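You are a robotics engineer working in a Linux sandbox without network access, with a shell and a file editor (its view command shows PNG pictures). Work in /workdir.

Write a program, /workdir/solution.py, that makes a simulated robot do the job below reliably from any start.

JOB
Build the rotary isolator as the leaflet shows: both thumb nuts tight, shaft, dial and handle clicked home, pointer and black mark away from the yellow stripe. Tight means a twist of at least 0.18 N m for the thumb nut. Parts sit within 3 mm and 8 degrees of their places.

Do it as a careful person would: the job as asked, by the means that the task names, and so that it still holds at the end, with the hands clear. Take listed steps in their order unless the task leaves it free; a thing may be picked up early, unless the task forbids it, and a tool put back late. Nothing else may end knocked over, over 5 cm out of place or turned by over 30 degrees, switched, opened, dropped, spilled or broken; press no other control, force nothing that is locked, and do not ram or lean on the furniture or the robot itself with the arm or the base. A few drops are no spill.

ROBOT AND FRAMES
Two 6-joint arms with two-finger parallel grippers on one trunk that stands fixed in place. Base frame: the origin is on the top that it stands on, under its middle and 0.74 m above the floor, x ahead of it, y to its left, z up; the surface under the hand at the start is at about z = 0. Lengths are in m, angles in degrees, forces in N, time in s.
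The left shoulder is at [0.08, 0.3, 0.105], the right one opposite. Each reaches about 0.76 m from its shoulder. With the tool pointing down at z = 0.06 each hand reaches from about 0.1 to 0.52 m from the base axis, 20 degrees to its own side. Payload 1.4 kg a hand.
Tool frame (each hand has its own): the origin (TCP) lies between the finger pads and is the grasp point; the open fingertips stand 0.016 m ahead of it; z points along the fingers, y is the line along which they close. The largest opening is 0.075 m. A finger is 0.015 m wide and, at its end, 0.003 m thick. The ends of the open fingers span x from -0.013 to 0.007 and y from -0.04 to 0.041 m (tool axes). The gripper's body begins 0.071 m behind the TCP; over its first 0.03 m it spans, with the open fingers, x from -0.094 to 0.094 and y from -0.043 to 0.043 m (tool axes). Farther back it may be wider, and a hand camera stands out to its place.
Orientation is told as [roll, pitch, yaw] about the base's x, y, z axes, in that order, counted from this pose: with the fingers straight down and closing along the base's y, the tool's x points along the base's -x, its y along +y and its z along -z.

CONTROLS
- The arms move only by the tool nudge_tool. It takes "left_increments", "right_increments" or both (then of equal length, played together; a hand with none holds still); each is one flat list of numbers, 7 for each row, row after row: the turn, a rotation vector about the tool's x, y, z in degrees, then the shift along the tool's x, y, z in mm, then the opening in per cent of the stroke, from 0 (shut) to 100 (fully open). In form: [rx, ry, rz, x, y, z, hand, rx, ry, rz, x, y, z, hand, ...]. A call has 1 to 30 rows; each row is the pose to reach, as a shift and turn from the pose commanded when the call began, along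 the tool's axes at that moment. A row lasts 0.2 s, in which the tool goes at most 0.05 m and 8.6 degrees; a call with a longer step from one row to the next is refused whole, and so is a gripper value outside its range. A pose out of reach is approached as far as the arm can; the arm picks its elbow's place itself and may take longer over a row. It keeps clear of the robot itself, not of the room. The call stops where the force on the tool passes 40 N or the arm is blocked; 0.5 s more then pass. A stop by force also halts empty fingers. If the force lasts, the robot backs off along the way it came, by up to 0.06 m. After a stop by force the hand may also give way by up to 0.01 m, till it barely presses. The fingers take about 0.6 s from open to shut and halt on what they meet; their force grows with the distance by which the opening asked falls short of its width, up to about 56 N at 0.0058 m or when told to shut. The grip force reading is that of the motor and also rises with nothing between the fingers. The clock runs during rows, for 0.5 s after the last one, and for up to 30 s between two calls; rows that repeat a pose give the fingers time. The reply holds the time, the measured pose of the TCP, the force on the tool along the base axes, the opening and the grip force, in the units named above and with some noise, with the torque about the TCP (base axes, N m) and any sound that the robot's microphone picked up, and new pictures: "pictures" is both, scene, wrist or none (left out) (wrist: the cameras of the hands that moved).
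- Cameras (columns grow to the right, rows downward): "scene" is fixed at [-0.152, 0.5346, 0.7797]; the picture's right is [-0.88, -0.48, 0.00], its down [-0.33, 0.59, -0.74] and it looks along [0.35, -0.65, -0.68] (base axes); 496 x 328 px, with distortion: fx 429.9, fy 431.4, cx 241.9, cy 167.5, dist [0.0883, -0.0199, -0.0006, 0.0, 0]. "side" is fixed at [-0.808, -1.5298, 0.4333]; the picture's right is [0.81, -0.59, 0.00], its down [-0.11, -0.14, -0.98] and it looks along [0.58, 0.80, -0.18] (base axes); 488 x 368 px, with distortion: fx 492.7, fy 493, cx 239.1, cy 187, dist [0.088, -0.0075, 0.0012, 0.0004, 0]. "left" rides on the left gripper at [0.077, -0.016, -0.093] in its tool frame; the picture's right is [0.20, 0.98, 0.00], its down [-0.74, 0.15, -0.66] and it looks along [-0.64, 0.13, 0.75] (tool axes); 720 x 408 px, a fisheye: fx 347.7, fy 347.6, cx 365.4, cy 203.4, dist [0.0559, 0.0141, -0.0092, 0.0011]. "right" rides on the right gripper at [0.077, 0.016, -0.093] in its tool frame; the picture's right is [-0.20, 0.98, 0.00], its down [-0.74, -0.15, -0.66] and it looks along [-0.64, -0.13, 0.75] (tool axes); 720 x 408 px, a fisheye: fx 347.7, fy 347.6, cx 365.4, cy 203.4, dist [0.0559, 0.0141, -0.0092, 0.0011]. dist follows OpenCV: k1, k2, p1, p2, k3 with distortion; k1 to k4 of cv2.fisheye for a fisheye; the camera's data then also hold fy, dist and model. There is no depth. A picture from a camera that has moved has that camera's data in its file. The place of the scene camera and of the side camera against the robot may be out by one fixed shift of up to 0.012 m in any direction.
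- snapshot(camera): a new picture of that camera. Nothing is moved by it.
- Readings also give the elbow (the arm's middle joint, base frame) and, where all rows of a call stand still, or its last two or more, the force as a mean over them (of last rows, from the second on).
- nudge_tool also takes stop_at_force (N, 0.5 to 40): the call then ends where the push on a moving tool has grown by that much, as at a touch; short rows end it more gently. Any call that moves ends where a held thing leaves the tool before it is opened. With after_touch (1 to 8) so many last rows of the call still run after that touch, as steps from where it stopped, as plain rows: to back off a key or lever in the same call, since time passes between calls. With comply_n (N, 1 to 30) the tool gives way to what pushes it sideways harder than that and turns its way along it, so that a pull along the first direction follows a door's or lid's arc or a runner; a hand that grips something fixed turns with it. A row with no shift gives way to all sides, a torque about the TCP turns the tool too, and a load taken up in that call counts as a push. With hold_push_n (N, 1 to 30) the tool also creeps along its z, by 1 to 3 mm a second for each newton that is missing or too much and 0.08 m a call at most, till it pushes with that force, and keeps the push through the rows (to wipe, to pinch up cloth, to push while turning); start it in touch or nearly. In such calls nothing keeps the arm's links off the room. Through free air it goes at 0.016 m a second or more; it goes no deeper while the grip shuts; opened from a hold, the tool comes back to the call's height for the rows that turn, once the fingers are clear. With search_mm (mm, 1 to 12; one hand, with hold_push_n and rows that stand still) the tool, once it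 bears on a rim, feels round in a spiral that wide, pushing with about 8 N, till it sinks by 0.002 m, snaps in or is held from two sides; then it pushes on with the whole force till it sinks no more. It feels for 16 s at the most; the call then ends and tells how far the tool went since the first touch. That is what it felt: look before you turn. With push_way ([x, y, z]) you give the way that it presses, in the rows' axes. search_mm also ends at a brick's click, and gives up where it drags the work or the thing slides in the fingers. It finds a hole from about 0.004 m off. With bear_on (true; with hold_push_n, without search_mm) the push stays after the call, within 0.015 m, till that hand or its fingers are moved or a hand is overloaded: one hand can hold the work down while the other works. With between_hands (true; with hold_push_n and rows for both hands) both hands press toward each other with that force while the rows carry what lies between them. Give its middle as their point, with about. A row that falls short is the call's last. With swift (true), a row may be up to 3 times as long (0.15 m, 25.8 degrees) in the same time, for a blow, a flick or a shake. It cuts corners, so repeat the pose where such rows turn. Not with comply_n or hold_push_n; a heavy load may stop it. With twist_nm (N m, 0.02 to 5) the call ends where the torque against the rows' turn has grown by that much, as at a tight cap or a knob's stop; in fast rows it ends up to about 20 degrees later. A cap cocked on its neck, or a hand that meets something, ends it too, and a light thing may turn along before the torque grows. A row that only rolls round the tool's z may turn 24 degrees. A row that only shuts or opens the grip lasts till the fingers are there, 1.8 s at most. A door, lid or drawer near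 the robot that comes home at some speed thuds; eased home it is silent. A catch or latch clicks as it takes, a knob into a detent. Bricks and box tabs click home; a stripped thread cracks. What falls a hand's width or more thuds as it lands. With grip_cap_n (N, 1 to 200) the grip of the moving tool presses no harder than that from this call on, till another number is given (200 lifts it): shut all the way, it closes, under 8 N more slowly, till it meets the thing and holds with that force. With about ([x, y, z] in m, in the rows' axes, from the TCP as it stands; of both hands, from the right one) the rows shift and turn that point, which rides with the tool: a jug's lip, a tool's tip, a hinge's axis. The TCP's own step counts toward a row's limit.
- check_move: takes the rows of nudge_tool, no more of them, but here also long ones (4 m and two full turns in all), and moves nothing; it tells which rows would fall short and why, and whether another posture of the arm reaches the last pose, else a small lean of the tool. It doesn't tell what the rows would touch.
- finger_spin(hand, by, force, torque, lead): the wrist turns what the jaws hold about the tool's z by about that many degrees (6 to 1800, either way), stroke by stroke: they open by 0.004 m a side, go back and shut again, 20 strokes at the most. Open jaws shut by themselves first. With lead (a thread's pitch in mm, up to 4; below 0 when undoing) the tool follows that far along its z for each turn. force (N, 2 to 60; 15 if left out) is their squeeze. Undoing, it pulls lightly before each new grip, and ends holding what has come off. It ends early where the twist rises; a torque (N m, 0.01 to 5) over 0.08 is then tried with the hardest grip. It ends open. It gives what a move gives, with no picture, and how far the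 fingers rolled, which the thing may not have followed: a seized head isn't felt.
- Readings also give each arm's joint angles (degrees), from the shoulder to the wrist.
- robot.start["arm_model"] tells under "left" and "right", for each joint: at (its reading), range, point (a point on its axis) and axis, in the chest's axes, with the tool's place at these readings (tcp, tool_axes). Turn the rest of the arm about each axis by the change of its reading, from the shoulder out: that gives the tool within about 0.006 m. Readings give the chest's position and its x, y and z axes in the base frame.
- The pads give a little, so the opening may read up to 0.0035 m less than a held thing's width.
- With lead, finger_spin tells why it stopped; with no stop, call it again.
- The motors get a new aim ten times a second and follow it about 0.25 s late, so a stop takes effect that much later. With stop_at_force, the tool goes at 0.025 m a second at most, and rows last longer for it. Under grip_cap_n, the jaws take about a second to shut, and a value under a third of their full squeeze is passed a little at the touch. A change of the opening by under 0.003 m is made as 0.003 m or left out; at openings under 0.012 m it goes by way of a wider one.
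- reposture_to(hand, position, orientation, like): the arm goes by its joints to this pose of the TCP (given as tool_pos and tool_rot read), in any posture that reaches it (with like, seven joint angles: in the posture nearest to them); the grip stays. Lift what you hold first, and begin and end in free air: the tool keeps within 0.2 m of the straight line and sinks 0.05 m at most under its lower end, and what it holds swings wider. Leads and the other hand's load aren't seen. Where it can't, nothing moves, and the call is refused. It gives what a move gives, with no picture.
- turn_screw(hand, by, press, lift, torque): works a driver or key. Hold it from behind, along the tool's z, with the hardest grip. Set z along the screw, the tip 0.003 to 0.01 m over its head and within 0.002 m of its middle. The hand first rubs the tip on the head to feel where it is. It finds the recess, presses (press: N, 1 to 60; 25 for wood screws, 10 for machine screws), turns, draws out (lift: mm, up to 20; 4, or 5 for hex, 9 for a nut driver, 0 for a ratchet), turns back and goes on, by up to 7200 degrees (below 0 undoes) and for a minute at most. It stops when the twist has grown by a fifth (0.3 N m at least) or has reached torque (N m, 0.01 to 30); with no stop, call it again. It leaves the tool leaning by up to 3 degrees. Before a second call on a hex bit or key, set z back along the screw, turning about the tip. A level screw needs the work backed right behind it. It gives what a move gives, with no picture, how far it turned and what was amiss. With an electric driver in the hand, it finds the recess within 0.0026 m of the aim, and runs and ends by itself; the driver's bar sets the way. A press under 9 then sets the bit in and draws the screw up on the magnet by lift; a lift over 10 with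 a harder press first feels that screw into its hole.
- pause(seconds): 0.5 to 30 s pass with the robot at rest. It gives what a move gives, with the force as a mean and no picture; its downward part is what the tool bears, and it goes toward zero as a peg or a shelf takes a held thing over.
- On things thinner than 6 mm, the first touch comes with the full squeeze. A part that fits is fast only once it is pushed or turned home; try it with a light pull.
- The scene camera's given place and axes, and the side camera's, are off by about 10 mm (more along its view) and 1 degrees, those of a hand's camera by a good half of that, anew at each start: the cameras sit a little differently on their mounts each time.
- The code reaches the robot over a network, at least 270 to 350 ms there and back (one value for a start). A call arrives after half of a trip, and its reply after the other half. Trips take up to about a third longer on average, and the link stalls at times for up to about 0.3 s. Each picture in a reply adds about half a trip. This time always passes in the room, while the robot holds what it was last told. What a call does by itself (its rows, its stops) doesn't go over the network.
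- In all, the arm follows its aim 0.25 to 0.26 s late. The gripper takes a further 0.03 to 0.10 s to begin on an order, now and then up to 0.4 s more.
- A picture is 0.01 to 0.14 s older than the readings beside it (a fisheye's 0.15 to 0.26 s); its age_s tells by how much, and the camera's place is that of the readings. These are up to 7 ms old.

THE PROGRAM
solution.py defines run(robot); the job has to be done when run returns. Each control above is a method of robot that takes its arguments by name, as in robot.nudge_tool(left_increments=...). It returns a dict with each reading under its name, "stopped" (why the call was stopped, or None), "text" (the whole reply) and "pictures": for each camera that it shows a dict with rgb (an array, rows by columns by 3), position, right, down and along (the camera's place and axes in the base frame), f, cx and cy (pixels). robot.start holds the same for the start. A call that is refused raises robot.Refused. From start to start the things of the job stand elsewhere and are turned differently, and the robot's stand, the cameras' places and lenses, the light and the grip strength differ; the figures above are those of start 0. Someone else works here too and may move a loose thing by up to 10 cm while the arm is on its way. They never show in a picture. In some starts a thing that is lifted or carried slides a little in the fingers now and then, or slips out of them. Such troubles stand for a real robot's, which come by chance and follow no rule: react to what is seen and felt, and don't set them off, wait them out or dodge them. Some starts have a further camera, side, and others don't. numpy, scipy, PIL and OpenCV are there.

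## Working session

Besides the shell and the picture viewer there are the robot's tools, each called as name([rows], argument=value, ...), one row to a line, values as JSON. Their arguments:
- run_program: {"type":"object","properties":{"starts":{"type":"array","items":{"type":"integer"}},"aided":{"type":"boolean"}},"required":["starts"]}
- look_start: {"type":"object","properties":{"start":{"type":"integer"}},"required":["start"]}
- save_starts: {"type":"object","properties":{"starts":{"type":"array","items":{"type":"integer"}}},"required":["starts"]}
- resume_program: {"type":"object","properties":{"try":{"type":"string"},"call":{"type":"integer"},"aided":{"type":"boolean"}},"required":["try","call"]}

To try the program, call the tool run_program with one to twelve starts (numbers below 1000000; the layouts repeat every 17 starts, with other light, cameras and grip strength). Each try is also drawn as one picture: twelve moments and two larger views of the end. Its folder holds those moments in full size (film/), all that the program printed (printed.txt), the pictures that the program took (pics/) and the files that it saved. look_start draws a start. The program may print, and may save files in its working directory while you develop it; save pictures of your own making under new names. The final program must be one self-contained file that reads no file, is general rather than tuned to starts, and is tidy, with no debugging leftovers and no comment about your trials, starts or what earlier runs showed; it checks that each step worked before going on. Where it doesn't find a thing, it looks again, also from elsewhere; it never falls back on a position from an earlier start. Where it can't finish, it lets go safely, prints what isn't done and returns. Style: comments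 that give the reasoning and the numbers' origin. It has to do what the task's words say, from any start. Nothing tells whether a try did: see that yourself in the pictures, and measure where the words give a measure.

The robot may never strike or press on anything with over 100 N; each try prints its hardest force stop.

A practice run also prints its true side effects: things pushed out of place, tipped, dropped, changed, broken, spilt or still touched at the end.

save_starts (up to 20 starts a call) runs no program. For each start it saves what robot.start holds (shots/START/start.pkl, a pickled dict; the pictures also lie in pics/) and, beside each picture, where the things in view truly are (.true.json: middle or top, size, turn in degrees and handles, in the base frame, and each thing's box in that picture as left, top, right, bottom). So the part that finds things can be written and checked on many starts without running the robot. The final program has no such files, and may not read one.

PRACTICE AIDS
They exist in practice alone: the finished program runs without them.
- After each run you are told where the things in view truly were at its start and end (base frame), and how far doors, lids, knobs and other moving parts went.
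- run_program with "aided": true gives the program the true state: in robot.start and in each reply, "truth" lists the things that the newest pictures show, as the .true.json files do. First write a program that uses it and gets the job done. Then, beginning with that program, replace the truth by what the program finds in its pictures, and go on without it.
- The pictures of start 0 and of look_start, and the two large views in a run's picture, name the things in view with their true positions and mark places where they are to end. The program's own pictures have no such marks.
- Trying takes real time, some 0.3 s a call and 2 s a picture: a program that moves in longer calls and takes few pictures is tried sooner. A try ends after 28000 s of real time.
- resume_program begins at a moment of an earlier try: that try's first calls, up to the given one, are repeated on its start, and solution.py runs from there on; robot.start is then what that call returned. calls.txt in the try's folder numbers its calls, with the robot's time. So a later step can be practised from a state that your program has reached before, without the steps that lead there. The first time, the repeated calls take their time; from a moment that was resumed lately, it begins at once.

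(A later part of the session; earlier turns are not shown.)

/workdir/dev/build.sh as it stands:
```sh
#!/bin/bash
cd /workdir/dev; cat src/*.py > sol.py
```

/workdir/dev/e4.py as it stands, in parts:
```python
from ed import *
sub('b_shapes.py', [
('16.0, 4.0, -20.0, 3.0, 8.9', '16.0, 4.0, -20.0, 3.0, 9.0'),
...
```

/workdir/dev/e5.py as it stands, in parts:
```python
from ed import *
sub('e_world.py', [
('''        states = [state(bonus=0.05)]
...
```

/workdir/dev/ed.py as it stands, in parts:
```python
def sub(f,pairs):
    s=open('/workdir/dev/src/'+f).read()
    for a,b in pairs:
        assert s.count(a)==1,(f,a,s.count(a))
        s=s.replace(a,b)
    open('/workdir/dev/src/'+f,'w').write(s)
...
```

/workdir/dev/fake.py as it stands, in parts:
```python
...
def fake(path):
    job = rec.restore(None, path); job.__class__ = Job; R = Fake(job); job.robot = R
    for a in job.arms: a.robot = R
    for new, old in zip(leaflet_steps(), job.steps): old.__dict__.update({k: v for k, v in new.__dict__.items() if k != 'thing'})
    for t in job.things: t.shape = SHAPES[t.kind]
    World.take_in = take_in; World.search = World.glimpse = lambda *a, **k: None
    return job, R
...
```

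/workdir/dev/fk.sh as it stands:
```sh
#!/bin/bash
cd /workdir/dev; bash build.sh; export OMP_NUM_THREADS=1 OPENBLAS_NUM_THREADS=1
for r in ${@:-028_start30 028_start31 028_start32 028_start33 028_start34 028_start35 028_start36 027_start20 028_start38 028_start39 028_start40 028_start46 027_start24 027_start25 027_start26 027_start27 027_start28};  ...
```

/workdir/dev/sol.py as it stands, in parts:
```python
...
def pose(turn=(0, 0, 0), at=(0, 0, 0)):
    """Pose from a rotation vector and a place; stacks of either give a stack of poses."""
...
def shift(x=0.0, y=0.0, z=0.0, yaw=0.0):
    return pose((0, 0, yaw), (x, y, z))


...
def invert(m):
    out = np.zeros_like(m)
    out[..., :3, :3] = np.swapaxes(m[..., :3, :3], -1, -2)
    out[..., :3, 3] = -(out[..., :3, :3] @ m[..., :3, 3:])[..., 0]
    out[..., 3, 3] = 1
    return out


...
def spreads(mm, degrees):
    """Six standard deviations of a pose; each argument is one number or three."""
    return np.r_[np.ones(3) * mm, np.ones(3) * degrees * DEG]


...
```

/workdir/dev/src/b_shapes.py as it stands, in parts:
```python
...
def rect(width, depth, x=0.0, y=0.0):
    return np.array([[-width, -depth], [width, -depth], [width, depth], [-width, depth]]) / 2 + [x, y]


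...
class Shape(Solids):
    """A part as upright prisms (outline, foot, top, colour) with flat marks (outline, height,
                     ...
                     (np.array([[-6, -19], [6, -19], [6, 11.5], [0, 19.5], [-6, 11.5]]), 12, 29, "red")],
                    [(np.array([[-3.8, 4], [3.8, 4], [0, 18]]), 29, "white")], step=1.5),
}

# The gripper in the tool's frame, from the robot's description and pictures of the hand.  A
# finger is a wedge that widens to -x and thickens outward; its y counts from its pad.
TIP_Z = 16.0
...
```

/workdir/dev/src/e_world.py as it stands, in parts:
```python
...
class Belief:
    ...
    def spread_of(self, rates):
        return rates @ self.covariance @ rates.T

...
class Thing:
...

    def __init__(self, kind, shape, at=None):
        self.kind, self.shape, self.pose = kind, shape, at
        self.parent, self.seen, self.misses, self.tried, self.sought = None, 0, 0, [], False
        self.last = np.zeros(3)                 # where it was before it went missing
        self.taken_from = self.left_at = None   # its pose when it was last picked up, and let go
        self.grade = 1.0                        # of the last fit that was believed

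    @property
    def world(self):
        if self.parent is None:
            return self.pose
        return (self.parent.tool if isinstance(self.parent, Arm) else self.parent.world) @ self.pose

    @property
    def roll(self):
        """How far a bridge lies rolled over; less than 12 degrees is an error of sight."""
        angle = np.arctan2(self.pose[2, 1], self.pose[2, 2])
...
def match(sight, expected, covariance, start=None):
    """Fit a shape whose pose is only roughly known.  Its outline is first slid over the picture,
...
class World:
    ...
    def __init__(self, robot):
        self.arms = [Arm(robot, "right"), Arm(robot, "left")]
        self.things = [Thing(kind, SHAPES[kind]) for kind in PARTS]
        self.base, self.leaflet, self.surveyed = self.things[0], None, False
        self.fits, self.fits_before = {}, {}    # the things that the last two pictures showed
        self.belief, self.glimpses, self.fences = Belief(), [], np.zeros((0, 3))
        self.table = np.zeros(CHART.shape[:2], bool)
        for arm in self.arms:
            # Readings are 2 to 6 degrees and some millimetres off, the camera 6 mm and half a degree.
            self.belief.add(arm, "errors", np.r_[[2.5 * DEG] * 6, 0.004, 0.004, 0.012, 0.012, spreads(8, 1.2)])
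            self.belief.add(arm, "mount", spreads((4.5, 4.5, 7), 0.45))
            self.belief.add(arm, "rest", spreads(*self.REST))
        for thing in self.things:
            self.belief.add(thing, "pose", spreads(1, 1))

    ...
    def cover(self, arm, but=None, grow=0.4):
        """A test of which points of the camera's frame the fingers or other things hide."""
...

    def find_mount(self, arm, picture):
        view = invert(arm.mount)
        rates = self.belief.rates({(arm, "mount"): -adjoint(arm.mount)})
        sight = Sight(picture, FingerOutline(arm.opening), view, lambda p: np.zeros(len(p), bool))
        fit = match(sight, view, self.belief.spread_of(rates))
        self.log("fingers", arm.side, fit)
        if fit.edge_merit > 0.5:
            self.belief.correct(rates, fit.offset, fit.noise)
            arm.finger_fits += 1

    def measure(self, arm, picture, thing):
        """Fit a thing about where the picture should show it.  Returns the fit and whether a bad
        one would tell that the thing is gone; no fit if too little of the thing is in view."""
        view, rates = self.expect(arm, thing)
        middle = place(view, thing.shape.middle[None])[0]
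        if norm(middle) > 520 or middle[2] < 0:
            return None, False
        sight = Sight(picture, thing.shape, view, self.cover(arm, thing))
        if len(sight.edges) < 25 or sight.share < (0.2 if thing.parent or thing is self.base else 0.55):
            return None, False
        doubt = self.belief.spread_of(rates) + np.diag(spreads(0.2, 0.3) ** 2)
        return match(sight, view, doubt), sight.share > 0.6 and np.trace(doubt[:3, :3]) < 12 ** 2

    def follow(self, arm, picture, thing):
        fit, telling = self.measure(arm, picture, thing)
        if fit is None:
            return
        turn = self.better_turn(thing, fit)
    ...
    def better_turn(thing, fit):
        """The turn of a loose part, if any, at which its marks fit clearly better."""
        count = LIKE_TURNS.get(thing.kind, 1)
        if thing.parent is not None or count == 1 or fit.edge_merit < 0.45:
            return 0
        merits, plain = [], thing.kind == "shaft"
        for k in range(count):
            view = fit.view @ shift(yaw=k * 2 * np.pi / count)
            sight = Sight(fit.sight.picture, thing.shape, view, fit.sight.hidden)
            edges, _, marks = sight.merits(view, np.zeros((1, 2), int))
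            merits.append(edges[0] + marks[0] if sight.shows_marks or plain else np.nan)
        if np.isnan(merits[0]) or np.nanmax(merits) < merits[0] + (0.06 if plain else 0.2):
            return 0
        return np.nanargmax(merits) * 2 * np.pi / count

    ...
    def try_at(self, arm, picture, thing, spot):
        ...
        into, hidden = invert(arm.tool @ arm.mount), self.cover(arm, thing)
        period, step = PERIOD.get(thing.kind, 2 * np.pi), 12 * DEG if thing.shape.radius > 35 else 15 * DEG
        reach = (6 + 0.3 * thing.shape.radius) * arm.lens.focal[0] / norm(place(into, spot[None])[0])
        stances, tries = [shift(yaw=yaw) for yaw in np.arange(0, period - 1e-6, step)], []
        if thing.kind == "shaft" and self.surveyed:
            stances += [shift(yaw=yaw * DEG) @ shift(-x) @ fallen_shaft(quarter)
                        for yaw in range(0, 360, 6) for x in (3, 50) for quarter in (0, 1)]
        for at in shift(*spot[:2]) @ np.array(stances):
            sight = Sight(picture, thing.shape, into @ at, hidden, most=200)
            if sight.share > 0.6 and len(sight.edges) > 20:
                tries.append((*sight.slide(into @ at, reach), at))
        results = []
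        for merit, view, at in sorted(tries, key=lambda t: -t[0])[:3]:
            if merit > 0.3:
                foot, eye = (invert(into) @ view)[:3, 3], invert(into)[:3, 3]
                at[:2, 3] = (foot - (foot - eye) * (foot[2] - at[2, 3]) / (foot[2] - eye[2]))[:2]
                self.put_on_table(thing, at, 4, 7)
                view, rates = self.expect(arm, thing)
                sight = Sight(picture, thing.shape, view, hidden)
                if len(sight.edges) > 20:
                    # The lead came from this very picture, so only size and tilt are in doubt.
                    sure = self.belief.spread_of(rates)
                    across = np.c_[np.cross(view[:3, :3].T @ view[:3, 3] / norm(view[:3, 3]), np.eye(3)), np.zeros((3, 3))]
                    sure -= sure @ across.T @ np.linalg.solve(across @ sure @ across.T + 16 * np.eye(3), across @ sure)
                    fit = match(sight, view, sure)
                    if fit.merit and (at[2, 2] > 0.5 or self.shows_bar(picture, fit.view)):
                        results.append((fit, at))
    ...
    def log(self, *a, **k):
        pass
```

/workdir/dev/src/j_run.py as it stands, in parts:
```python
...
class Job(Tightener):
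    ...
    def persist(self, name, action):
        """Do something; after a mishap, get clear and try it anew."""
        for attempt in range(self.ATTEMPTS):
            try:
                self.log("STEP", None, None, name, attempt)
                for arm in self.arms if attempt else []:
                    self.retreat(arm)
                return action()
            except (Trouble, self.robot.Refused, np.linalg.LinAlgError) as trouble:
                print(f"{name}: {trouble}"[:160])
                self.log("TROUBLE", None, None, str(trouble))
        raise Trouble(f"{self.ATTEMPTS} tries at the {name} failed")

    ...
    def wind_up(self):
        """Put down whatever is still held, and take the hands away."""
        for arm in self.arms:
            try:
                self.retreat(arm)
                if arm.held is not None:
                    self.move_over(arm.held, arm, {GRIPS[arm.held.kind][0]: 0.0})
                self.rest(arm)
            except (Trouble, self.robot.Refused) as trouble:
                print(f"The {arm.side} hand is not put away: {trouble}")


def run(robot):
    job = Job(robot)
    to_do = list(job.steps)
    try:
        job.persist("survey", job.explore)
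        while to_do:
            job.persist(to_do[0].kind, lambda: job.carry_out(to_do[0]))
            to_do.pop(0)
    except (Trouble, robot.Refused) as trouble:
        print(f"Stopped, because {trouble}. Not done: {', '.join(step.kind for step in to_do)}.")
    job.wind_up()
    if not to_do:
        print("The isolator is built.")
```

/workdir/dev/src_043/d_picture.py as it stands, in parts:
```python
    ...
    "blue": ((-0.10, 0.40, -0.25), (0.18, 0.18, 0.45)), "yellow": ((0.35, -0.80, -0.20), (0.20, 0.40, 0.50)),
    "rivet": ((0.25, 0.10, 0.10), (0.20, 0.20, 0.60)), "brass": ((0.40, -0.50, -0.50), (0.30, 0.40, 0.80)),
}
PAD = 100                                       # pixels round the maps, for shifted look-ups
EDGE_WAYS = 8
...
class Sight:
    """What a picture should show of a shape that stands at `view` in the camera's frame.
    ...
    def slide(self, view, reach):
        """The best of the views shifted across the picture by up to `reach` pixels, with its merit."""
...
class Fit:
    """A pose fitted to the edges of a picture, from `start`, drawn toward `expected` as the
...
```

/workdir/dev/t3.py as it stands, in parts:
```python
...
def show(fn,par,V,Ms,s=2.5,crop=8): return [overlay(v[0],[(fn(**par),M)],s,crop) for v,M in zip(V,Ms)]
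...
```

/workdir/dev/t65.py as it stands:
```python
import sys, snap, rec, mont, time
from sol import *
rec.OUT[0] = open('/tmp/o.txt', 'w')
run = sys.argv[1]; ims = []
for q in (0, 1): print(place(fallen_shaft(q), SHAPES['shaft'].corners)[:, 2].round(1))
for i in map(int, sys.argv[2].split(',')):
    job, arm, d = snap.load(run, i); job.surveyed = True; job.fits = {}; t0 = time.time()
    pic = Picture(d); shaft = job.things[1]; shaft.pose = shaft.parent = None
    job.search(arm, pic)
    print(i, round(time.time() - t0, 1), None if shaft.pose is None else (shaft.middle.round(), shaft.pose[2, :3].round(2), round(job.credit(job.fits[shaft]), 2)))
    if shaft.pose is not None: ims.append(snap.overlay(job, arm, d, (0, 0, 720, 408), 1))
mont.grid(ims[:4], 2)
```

```bash
cd /workdir/dev; cat > /tmp/e.py <<'EOF'
from ed import *
sub('d_picture.py', [('''"brass": ((0.40, -0.50, -0.50), (0.30, 0.40, 0.80)),
''', '''"brass": ((0.40, -0.50, -0.50), (0.30, 0.40, 0.80)),
    "any": ((0, 0, 0), (9, 9, 9)),
''')])
sub('b_shapes.py', [('''"white")], step=1.5),
}
''', '''"white")], step=1.5),
}
# The faces of a fallen shaft's foot may lie in such deep shade that their white doesn't show.
FALLEN_SHAFT = Shape([(rect(26, 20), 0, 6, "any"), (rect(7.6, 7.6), 6, 93.6, "steel")], step=2)
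''')])
sub('e_world.py', [
('''    @property
    def middle(self):''', '''    def looks(self, at):
        """The shape to look for, with the thing at this pose."""
        return FALLEN_SHAFT if self.kind == "shaft" and at[2, 2] < 0.5 else self.shape

    @property
    def middle(self):'''),
('sight = Sight(picture, thing.shape, view, self.cover(arm, thing))', 'sight = Sight(picture, thing.looks(thing.world), view, self.cover(arm, thing))'),
('sight = Sight(fit.sight.picture, thing.shape, view, fit.sight.hidden)', 'sight = Sight(fit.sight.picture, fit.sight.shape, view, fit.sight.hidden)'),
('sight = Sight(picture, thing.shape, into @ at, hidden, most=200)', 'sight = Sight(picture, thing.looks(at), into @ at, hidden, most=200)'),
('sight = Sight(picture, thing.shape, view, hidden)', 'sight = Sight(picture, thing.looks(at), view, hidden)'),
('''# Readings are 2 to 6 degrees and some millimetres off, the camera 6 mm and half a degree.''',
 '''# Readings are 2 to 6 degrees and some millimetres off, the camera half a degree and
            # some millimetres, most of all along its view.'''),
('spreads((4.5, 4.5, 7), 0.45))', 'spreads((4.5, 4.5, 10), 0.45))'),
('''    def find_mount(self, arm, picture):
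        view = invert(arm.mount)
''', '''    def find_mount(self, arm, picture):
        """Fit the fingers' outline, from every distance that the camera could be at."""
        view = invert(arm.mount)
'''),
('''        fit = match(sight, view, self.belief.spread_of(rates))
        self.log("fingers"''', '''        doubt = self.belief.spread_of(rates)
        if arm.finger_fits:
            fit = match(sight, view, doubt)
        else:
            tries = sorted((sight.slide(shift(z=z) @ view, 80) for z in range(-40, 41, 2)), key=lambda t: -t[0])
            fit = max((Fit(sight, start, view, 2 * doubt) for _, start in tries[:3]), key=lambda f: f.merit)
        self.log("fingers"'''),
])
EOF
PYTHONPATH=. python /tmp/e.py; bash build.sh; export OMP_NUM_THREADS=1
python t65.py 047_start103 $(sed -n '/DROPPED/,$p' ../runs/047_start103/dev.txt | grep PIC | head -22 | awk '{printf "%s%s", s, $2; s=","}')
```

```text
[ 0.   0.  20.  20.  -0.4 -0.4 19.6 19.6  5.8  5.8 13.4 13.4 -0.4 -0.4  7.2  7.2]
[25.9  0.1  0.1 25.9 25.3 -0.6 -0.6 25.3 16.2  8.6  8.6 16.2  7.  -0.6 -0.6  7. ]
27 3.1 None
28 3.0 None
29 2.2 (array([ 173., -448.,    5.]), array([ 0.04,  0.99, -0.09]), np.float64(1.01))
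30 3.1 (array([ 175., -447.,    8.]), array([-0.99, -0.01, -0.11]), np.float64(1.07))
31 3.3 None
32 2.8 (array([ 174., -448.,    6.]), array([-0.99,  0.01, -0.14]), np.float64(1.29))
33 2.0 None
34 2.0 (array([ 175., -449.,    7.]), array([-0.99, -0.01, -0.12]), np.float64(1.08))
35 2.0 None
36 2.6 None
37 2.6 None
38 2.7 None
39 3.3 (array([ 240., -510.,    3.]), array([-0.98,  0.  , -0.2 ]), np.float64(1.14))
40 1.4 None
41 3.0 (array([ 240., -509.,    8.]), array([-1. ,  0. , -0.1]), np.float64(1.22))
42 1.2 (array([ 235., -561.,    4.]), array([ 0.09,  0.98, -0.15]), np.float64(1.14))
43 1.4 (array([ 239., -505.,    9.]), array([-1.  ,  0.01, -0.08]), np.float64(1.21))
44 2.0 (array([ 235., -567.,    4.]), array([ 0.12,  0.97, -0.2 ]), np.float64(1.09))
45 2.7 (array([ 238., -506.,    9.]), array([-1.  , -0.03, -0.09]), np.float64(1.25))
46 1.9 (array([ 236., -555.,    5.]), array([ 0.09,  0.98, -0.16]), np.float64(1.07))
47 1.4 (array([ 239., -507.,    9.]), array([-1.  , -0.02, -0.08]), np.float64(1.24))
48 0.9 None
```

```bash
cd /workdir/dev; export OMP_NUM_THREADS=1; python t65.py 047_start103 29,42,44,46 >/dev/null; grep "new shaft" /tmp/o.txt | cut -c1-100
```

```text
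  new shaft      r m=0.57 e=0.21 b=1.00 k=0.80 n=23 r=373 0.0 [ 184. -538.    0.]
  new shaft      r m=0.54 e=0.17 b=1.00 k=0.80 n=48 r=378 0.0 [ 253. -607.    0.]
  new shaft      r m=0.58 e=0.75 b=0.45 k=0.36 n=221 r=352 1.01 [ 184. -484.    0.]
  new shaft      r m=0.59 e=0.26 b=1.00 k=0.80 n=117 r=286 0.0 [ 232. -565.    0.]
  new shaft      r m=0.73 e=0.55 b=1.00 k=0.80 n=194 r=278 1.14 [ 238. -493.    0.]
  new shaft      r m=0.74 e=0.58 b=0.97 k=0.78 n=139 r=233 0.74 [ 181. -508.    0.]
  new shaft      r m=0.70 e=0.53 b=0.95 k=0.76 n=195 r=279 1.08 [ 238. -487.    0.]
  new shaft      r m=0.71 e=0.54 b=0.95 k=0.76 n=195 r=271 1.09 [ 235. -532.    0.]
  new shaft      r m=0.77 e=0.61 b=1.00 k=0.80 n=133 r=238 0.77 [ 181. -505.    0.]
  new shaft      r m=0.70 e=0.52 b=0.96 k=0.77 n=148 r=271 1.07 [ 238. -490.    0.]
```

View /workdir/v/a.png

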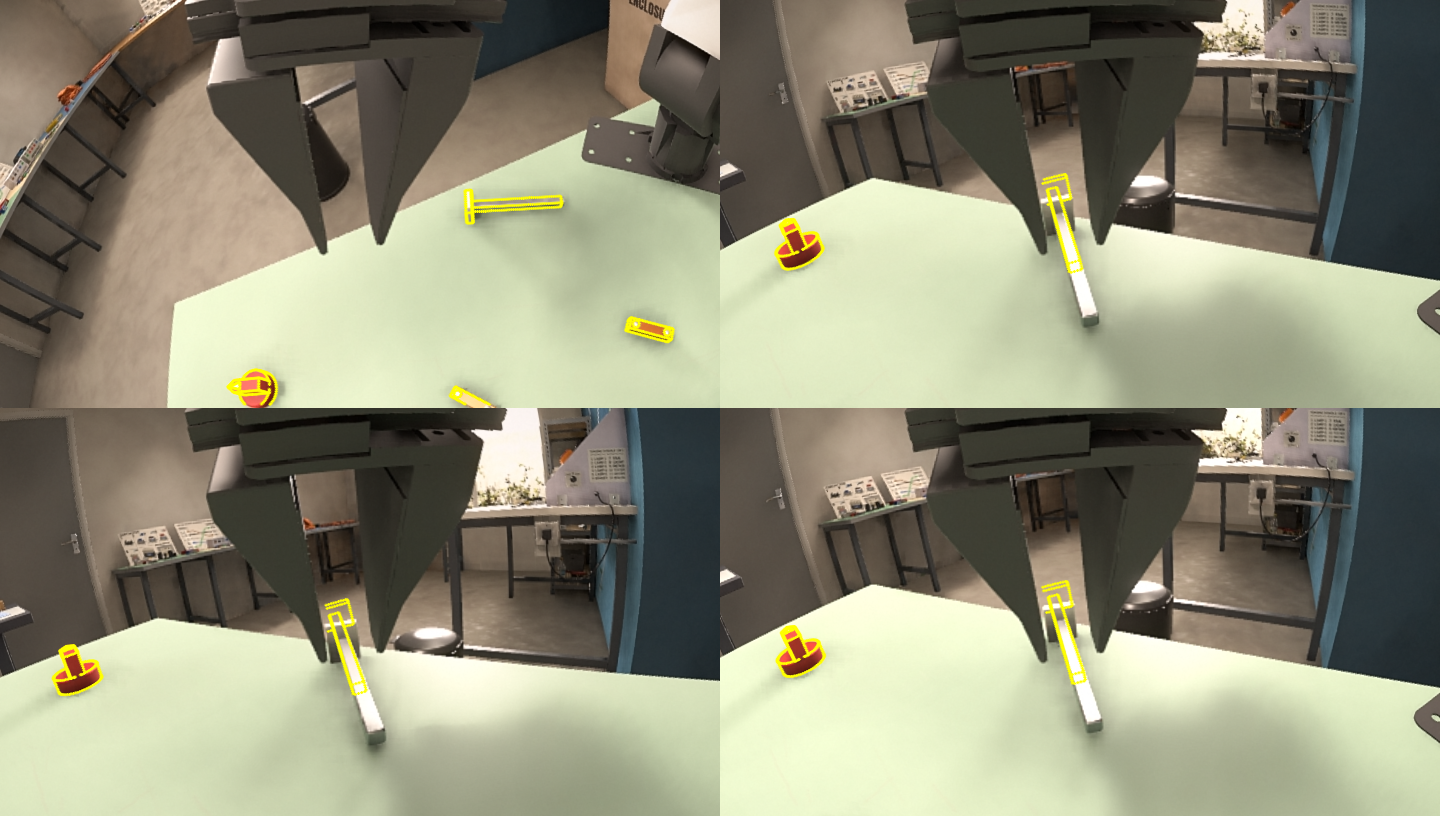

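```bash
cd /workdir/dev; cat > /tmp/e.py <<'EOF'
from ed import *
sub('j_run.py', [
('''        """Do something; after a mishap, get clear and try it anew."""''', '''        """Do something; after a mishap, get clear and try it anew.  A picture that shows too
        little can make a fit break down with a ValueError, which counts as one."""'''),
('except (Trouble, self.robot.Refused, np.linalg.LinAlgError) as trouble:', 'except (Trouble, self.robot.Refused, ValueError) as trouble:'),
('''            except (Trouble, self.robot.Refused) as trouble:
                print(f"The {arm.side} hand''', '''            except Exception as trouble:
                print(f"The {arm.side} hand'''),
('''    except (Trouble, robot.Refused) as trouble:
''', '''    except Exception as trouble:                # whatever went wrong, the hands still have to let go
'''),
])
EOF
PYTHONPATH=. python /tmp/e.py; bash build.sh; echo '{}' > cfg.json; bash fk.sh
```

```text
  File "/workdir/dev/fake.py", line 41, in <module>
  File "/workdir/dev/sol.py", line 2449, in persist
  File "/workdir/dev/fake.py", line 41, in <lambda>
  File "/workdir/dev/sol.py", line 2460, in carry_out
  File "/workdir/dev/sol.py", line 2151, in fetch
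  File "/workdir/dev/sol.py", line 1898, in pick
  File "/workdir/dev/sol.py", line 1879, in hover
  File "/workdir/dev/sol.py", line 1866, in confirm
  File "/workdir/dev/sol.py", line 1103, in allow_for_roll
  File "/workdir/dev/sol.py", line 1096, in state
  File "/workdir/dev/sol.py", line 1039, in measure
  File "/workdir/dev/sol.py", line 680, in __init__
AttributeError: 'NoneType' object has no attribute 'lens'
  File "/workdir/dev/fake.py", line 41, in <module>
  File "/workdir/dev/sol.py", line 2449, in persist
  File "/workdir/dev/fake.py", line 41, in <lambda>
  File "/workdir/dev/sol.py", line 2460, in carry_out
  File "/workdir/dev/sol.py", line 2151, in fetch
  File "/workdir/dev/sol.py", line 1898, in pick
  File "/workdir/dev/sol.py", line 1879, in hover
  File "/workdir/dev/sol.py", line 1866, in confirm
  File "/workdir/dev/sol.py", line 1103, in allow_for_roll
  File "/workdir/dev/sol.py", line 1096, in state
  File "/workdir/dev/sol.py", line 1039, in measure
  File "/workdir/dev/sol.py", line 680, in __init__
AttributeError: 'NoneType' object has no attribute 'lens'
  File "/workdir/dev/fake.py", line 41, in <module>
  File "/workdir/dev/sol.py", line 2449, in persist
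  File "/workdir/dev/fake.py", line 41, in <lambda>
  File "/workdir/dev/sol.py", line 2460, in carry_out
  File "/workdir/dev/sol.py", line 2151, in fetch
  File "/workdir/dev/sol.py", line 1898, in pick
  File "/workdir/dev/sol.py", line 1879, in hover
  File "/workdir/dev/sol.py", line 1866, in confirm
  File "/workdir/dev/sol.py", line 1103, in allow_for_roll
  File "/workdir/dev/sol.py", line 1096, in state
  File "/workdir/dev/sol.py", line 1039, in measure
  File "/workdir/dev/sol.py", line 680, in __init__
AttributeError: 'NoneType' object has no attribute 'lens'
  File "/workdir/dev/fake.py", line 41, in <module>
```

```bash
cd /workdir/dev; sed -i 's/World.search = World.glimpse = lambda/World.search = World.glimpse = World.allow_for_roll = lambda/' fake.py; bash fk.sh 2>&1 | cut -c1-150
```

```text
158 MB 028_start31 22 25 21 21 25 21 21 37 21 22 24 98 95 22 22 | 499 calls 168 pics 3191 rows 41 s
158 MB 028_start30 22 25 33 21 39 20 22 25 21 33 26 95 94 21 24 | 523 calls 177 pics 3458 rows 56 s
158 MB 028_start32 22 38 20 22 37 20 22 24 21 33 25 99 105 22 23 | 535 calls 182 pics 3432 rows 49 s
157 MB 028_start33 22 24 20 33 25 22 22 37 20 22 24 98 94 23 21 | 508 calls 173 pics 3261 rows 44 s
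173 MB 028_start34 21 38 22 21 24 20 22 25 21 22 24 97 94 22 22 | 496 calls 168 pics 3163 rows 40 s
156 MB 028_start35 22 40 20 32 25 20 21 25 21 21 26 98 96 21 22 | 511 calls 174 pics 3297 rows 52 s
154 MB 028_start36 24 24 20 22 24 43 21 37 21 22 24 96 98 21 22 | 521 calls 178 pics 3362 rows 47 s
162 MB 027_start20 22 26 20 21 37 20 34 24 21 22 37 95 96 22 22 | 521 calls 177 pics 3430 rows 59 s
157 MB 028_start38 22 24 20 21 38 20 33 24 21 22 24 97 94 34 21 | 516 calls 178 pics 3325 rows 48 s
162 MB 028_start39 22 25 20 33 24 21 21 38 20 21 38 100 95 21 24 | 525 calls 178 pics 3392 rows 54 s
170 MB 028_start40 23 25 20 22 24 20 21 38 20 22 25 94 97 34 22 | 508 calls 173 pics 3240 rows 52 s
153 MB 028_start46 22 24 20 22 25 20 21 37 20 21 24 95 97 21 22 | 493 calls 168 pics 3068 rows 43 s
163 MB 027_start24 22 38 20 21 24 20 21 25 21 22 25 99 95 21 21 | 496 calls 168 pics 3142 rows 41 s
162 MB 027_start25 22 24 21 21 24 32 21 38 21 22 25 97 94 22 22 | 508 calls 173 pics 3318 rows 50 s
159 MB 027_start26 23 36 21 33 24 20 21 25 20 21 37 99 94 22 33 | 530 calls 183 pics 3451 rows 72 s
158 MB 027_start27 22 25 20 23 25 20 22 24 31 22 24 99 96 23 23 | 501 calls 169 pics 3261 rows 45 s
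162 MB 027_start28 22 25 21 21 25 20 21 37 21 35 38 100 93 22 21 | 523 calls 178 pics 3309 rows 58 s
```

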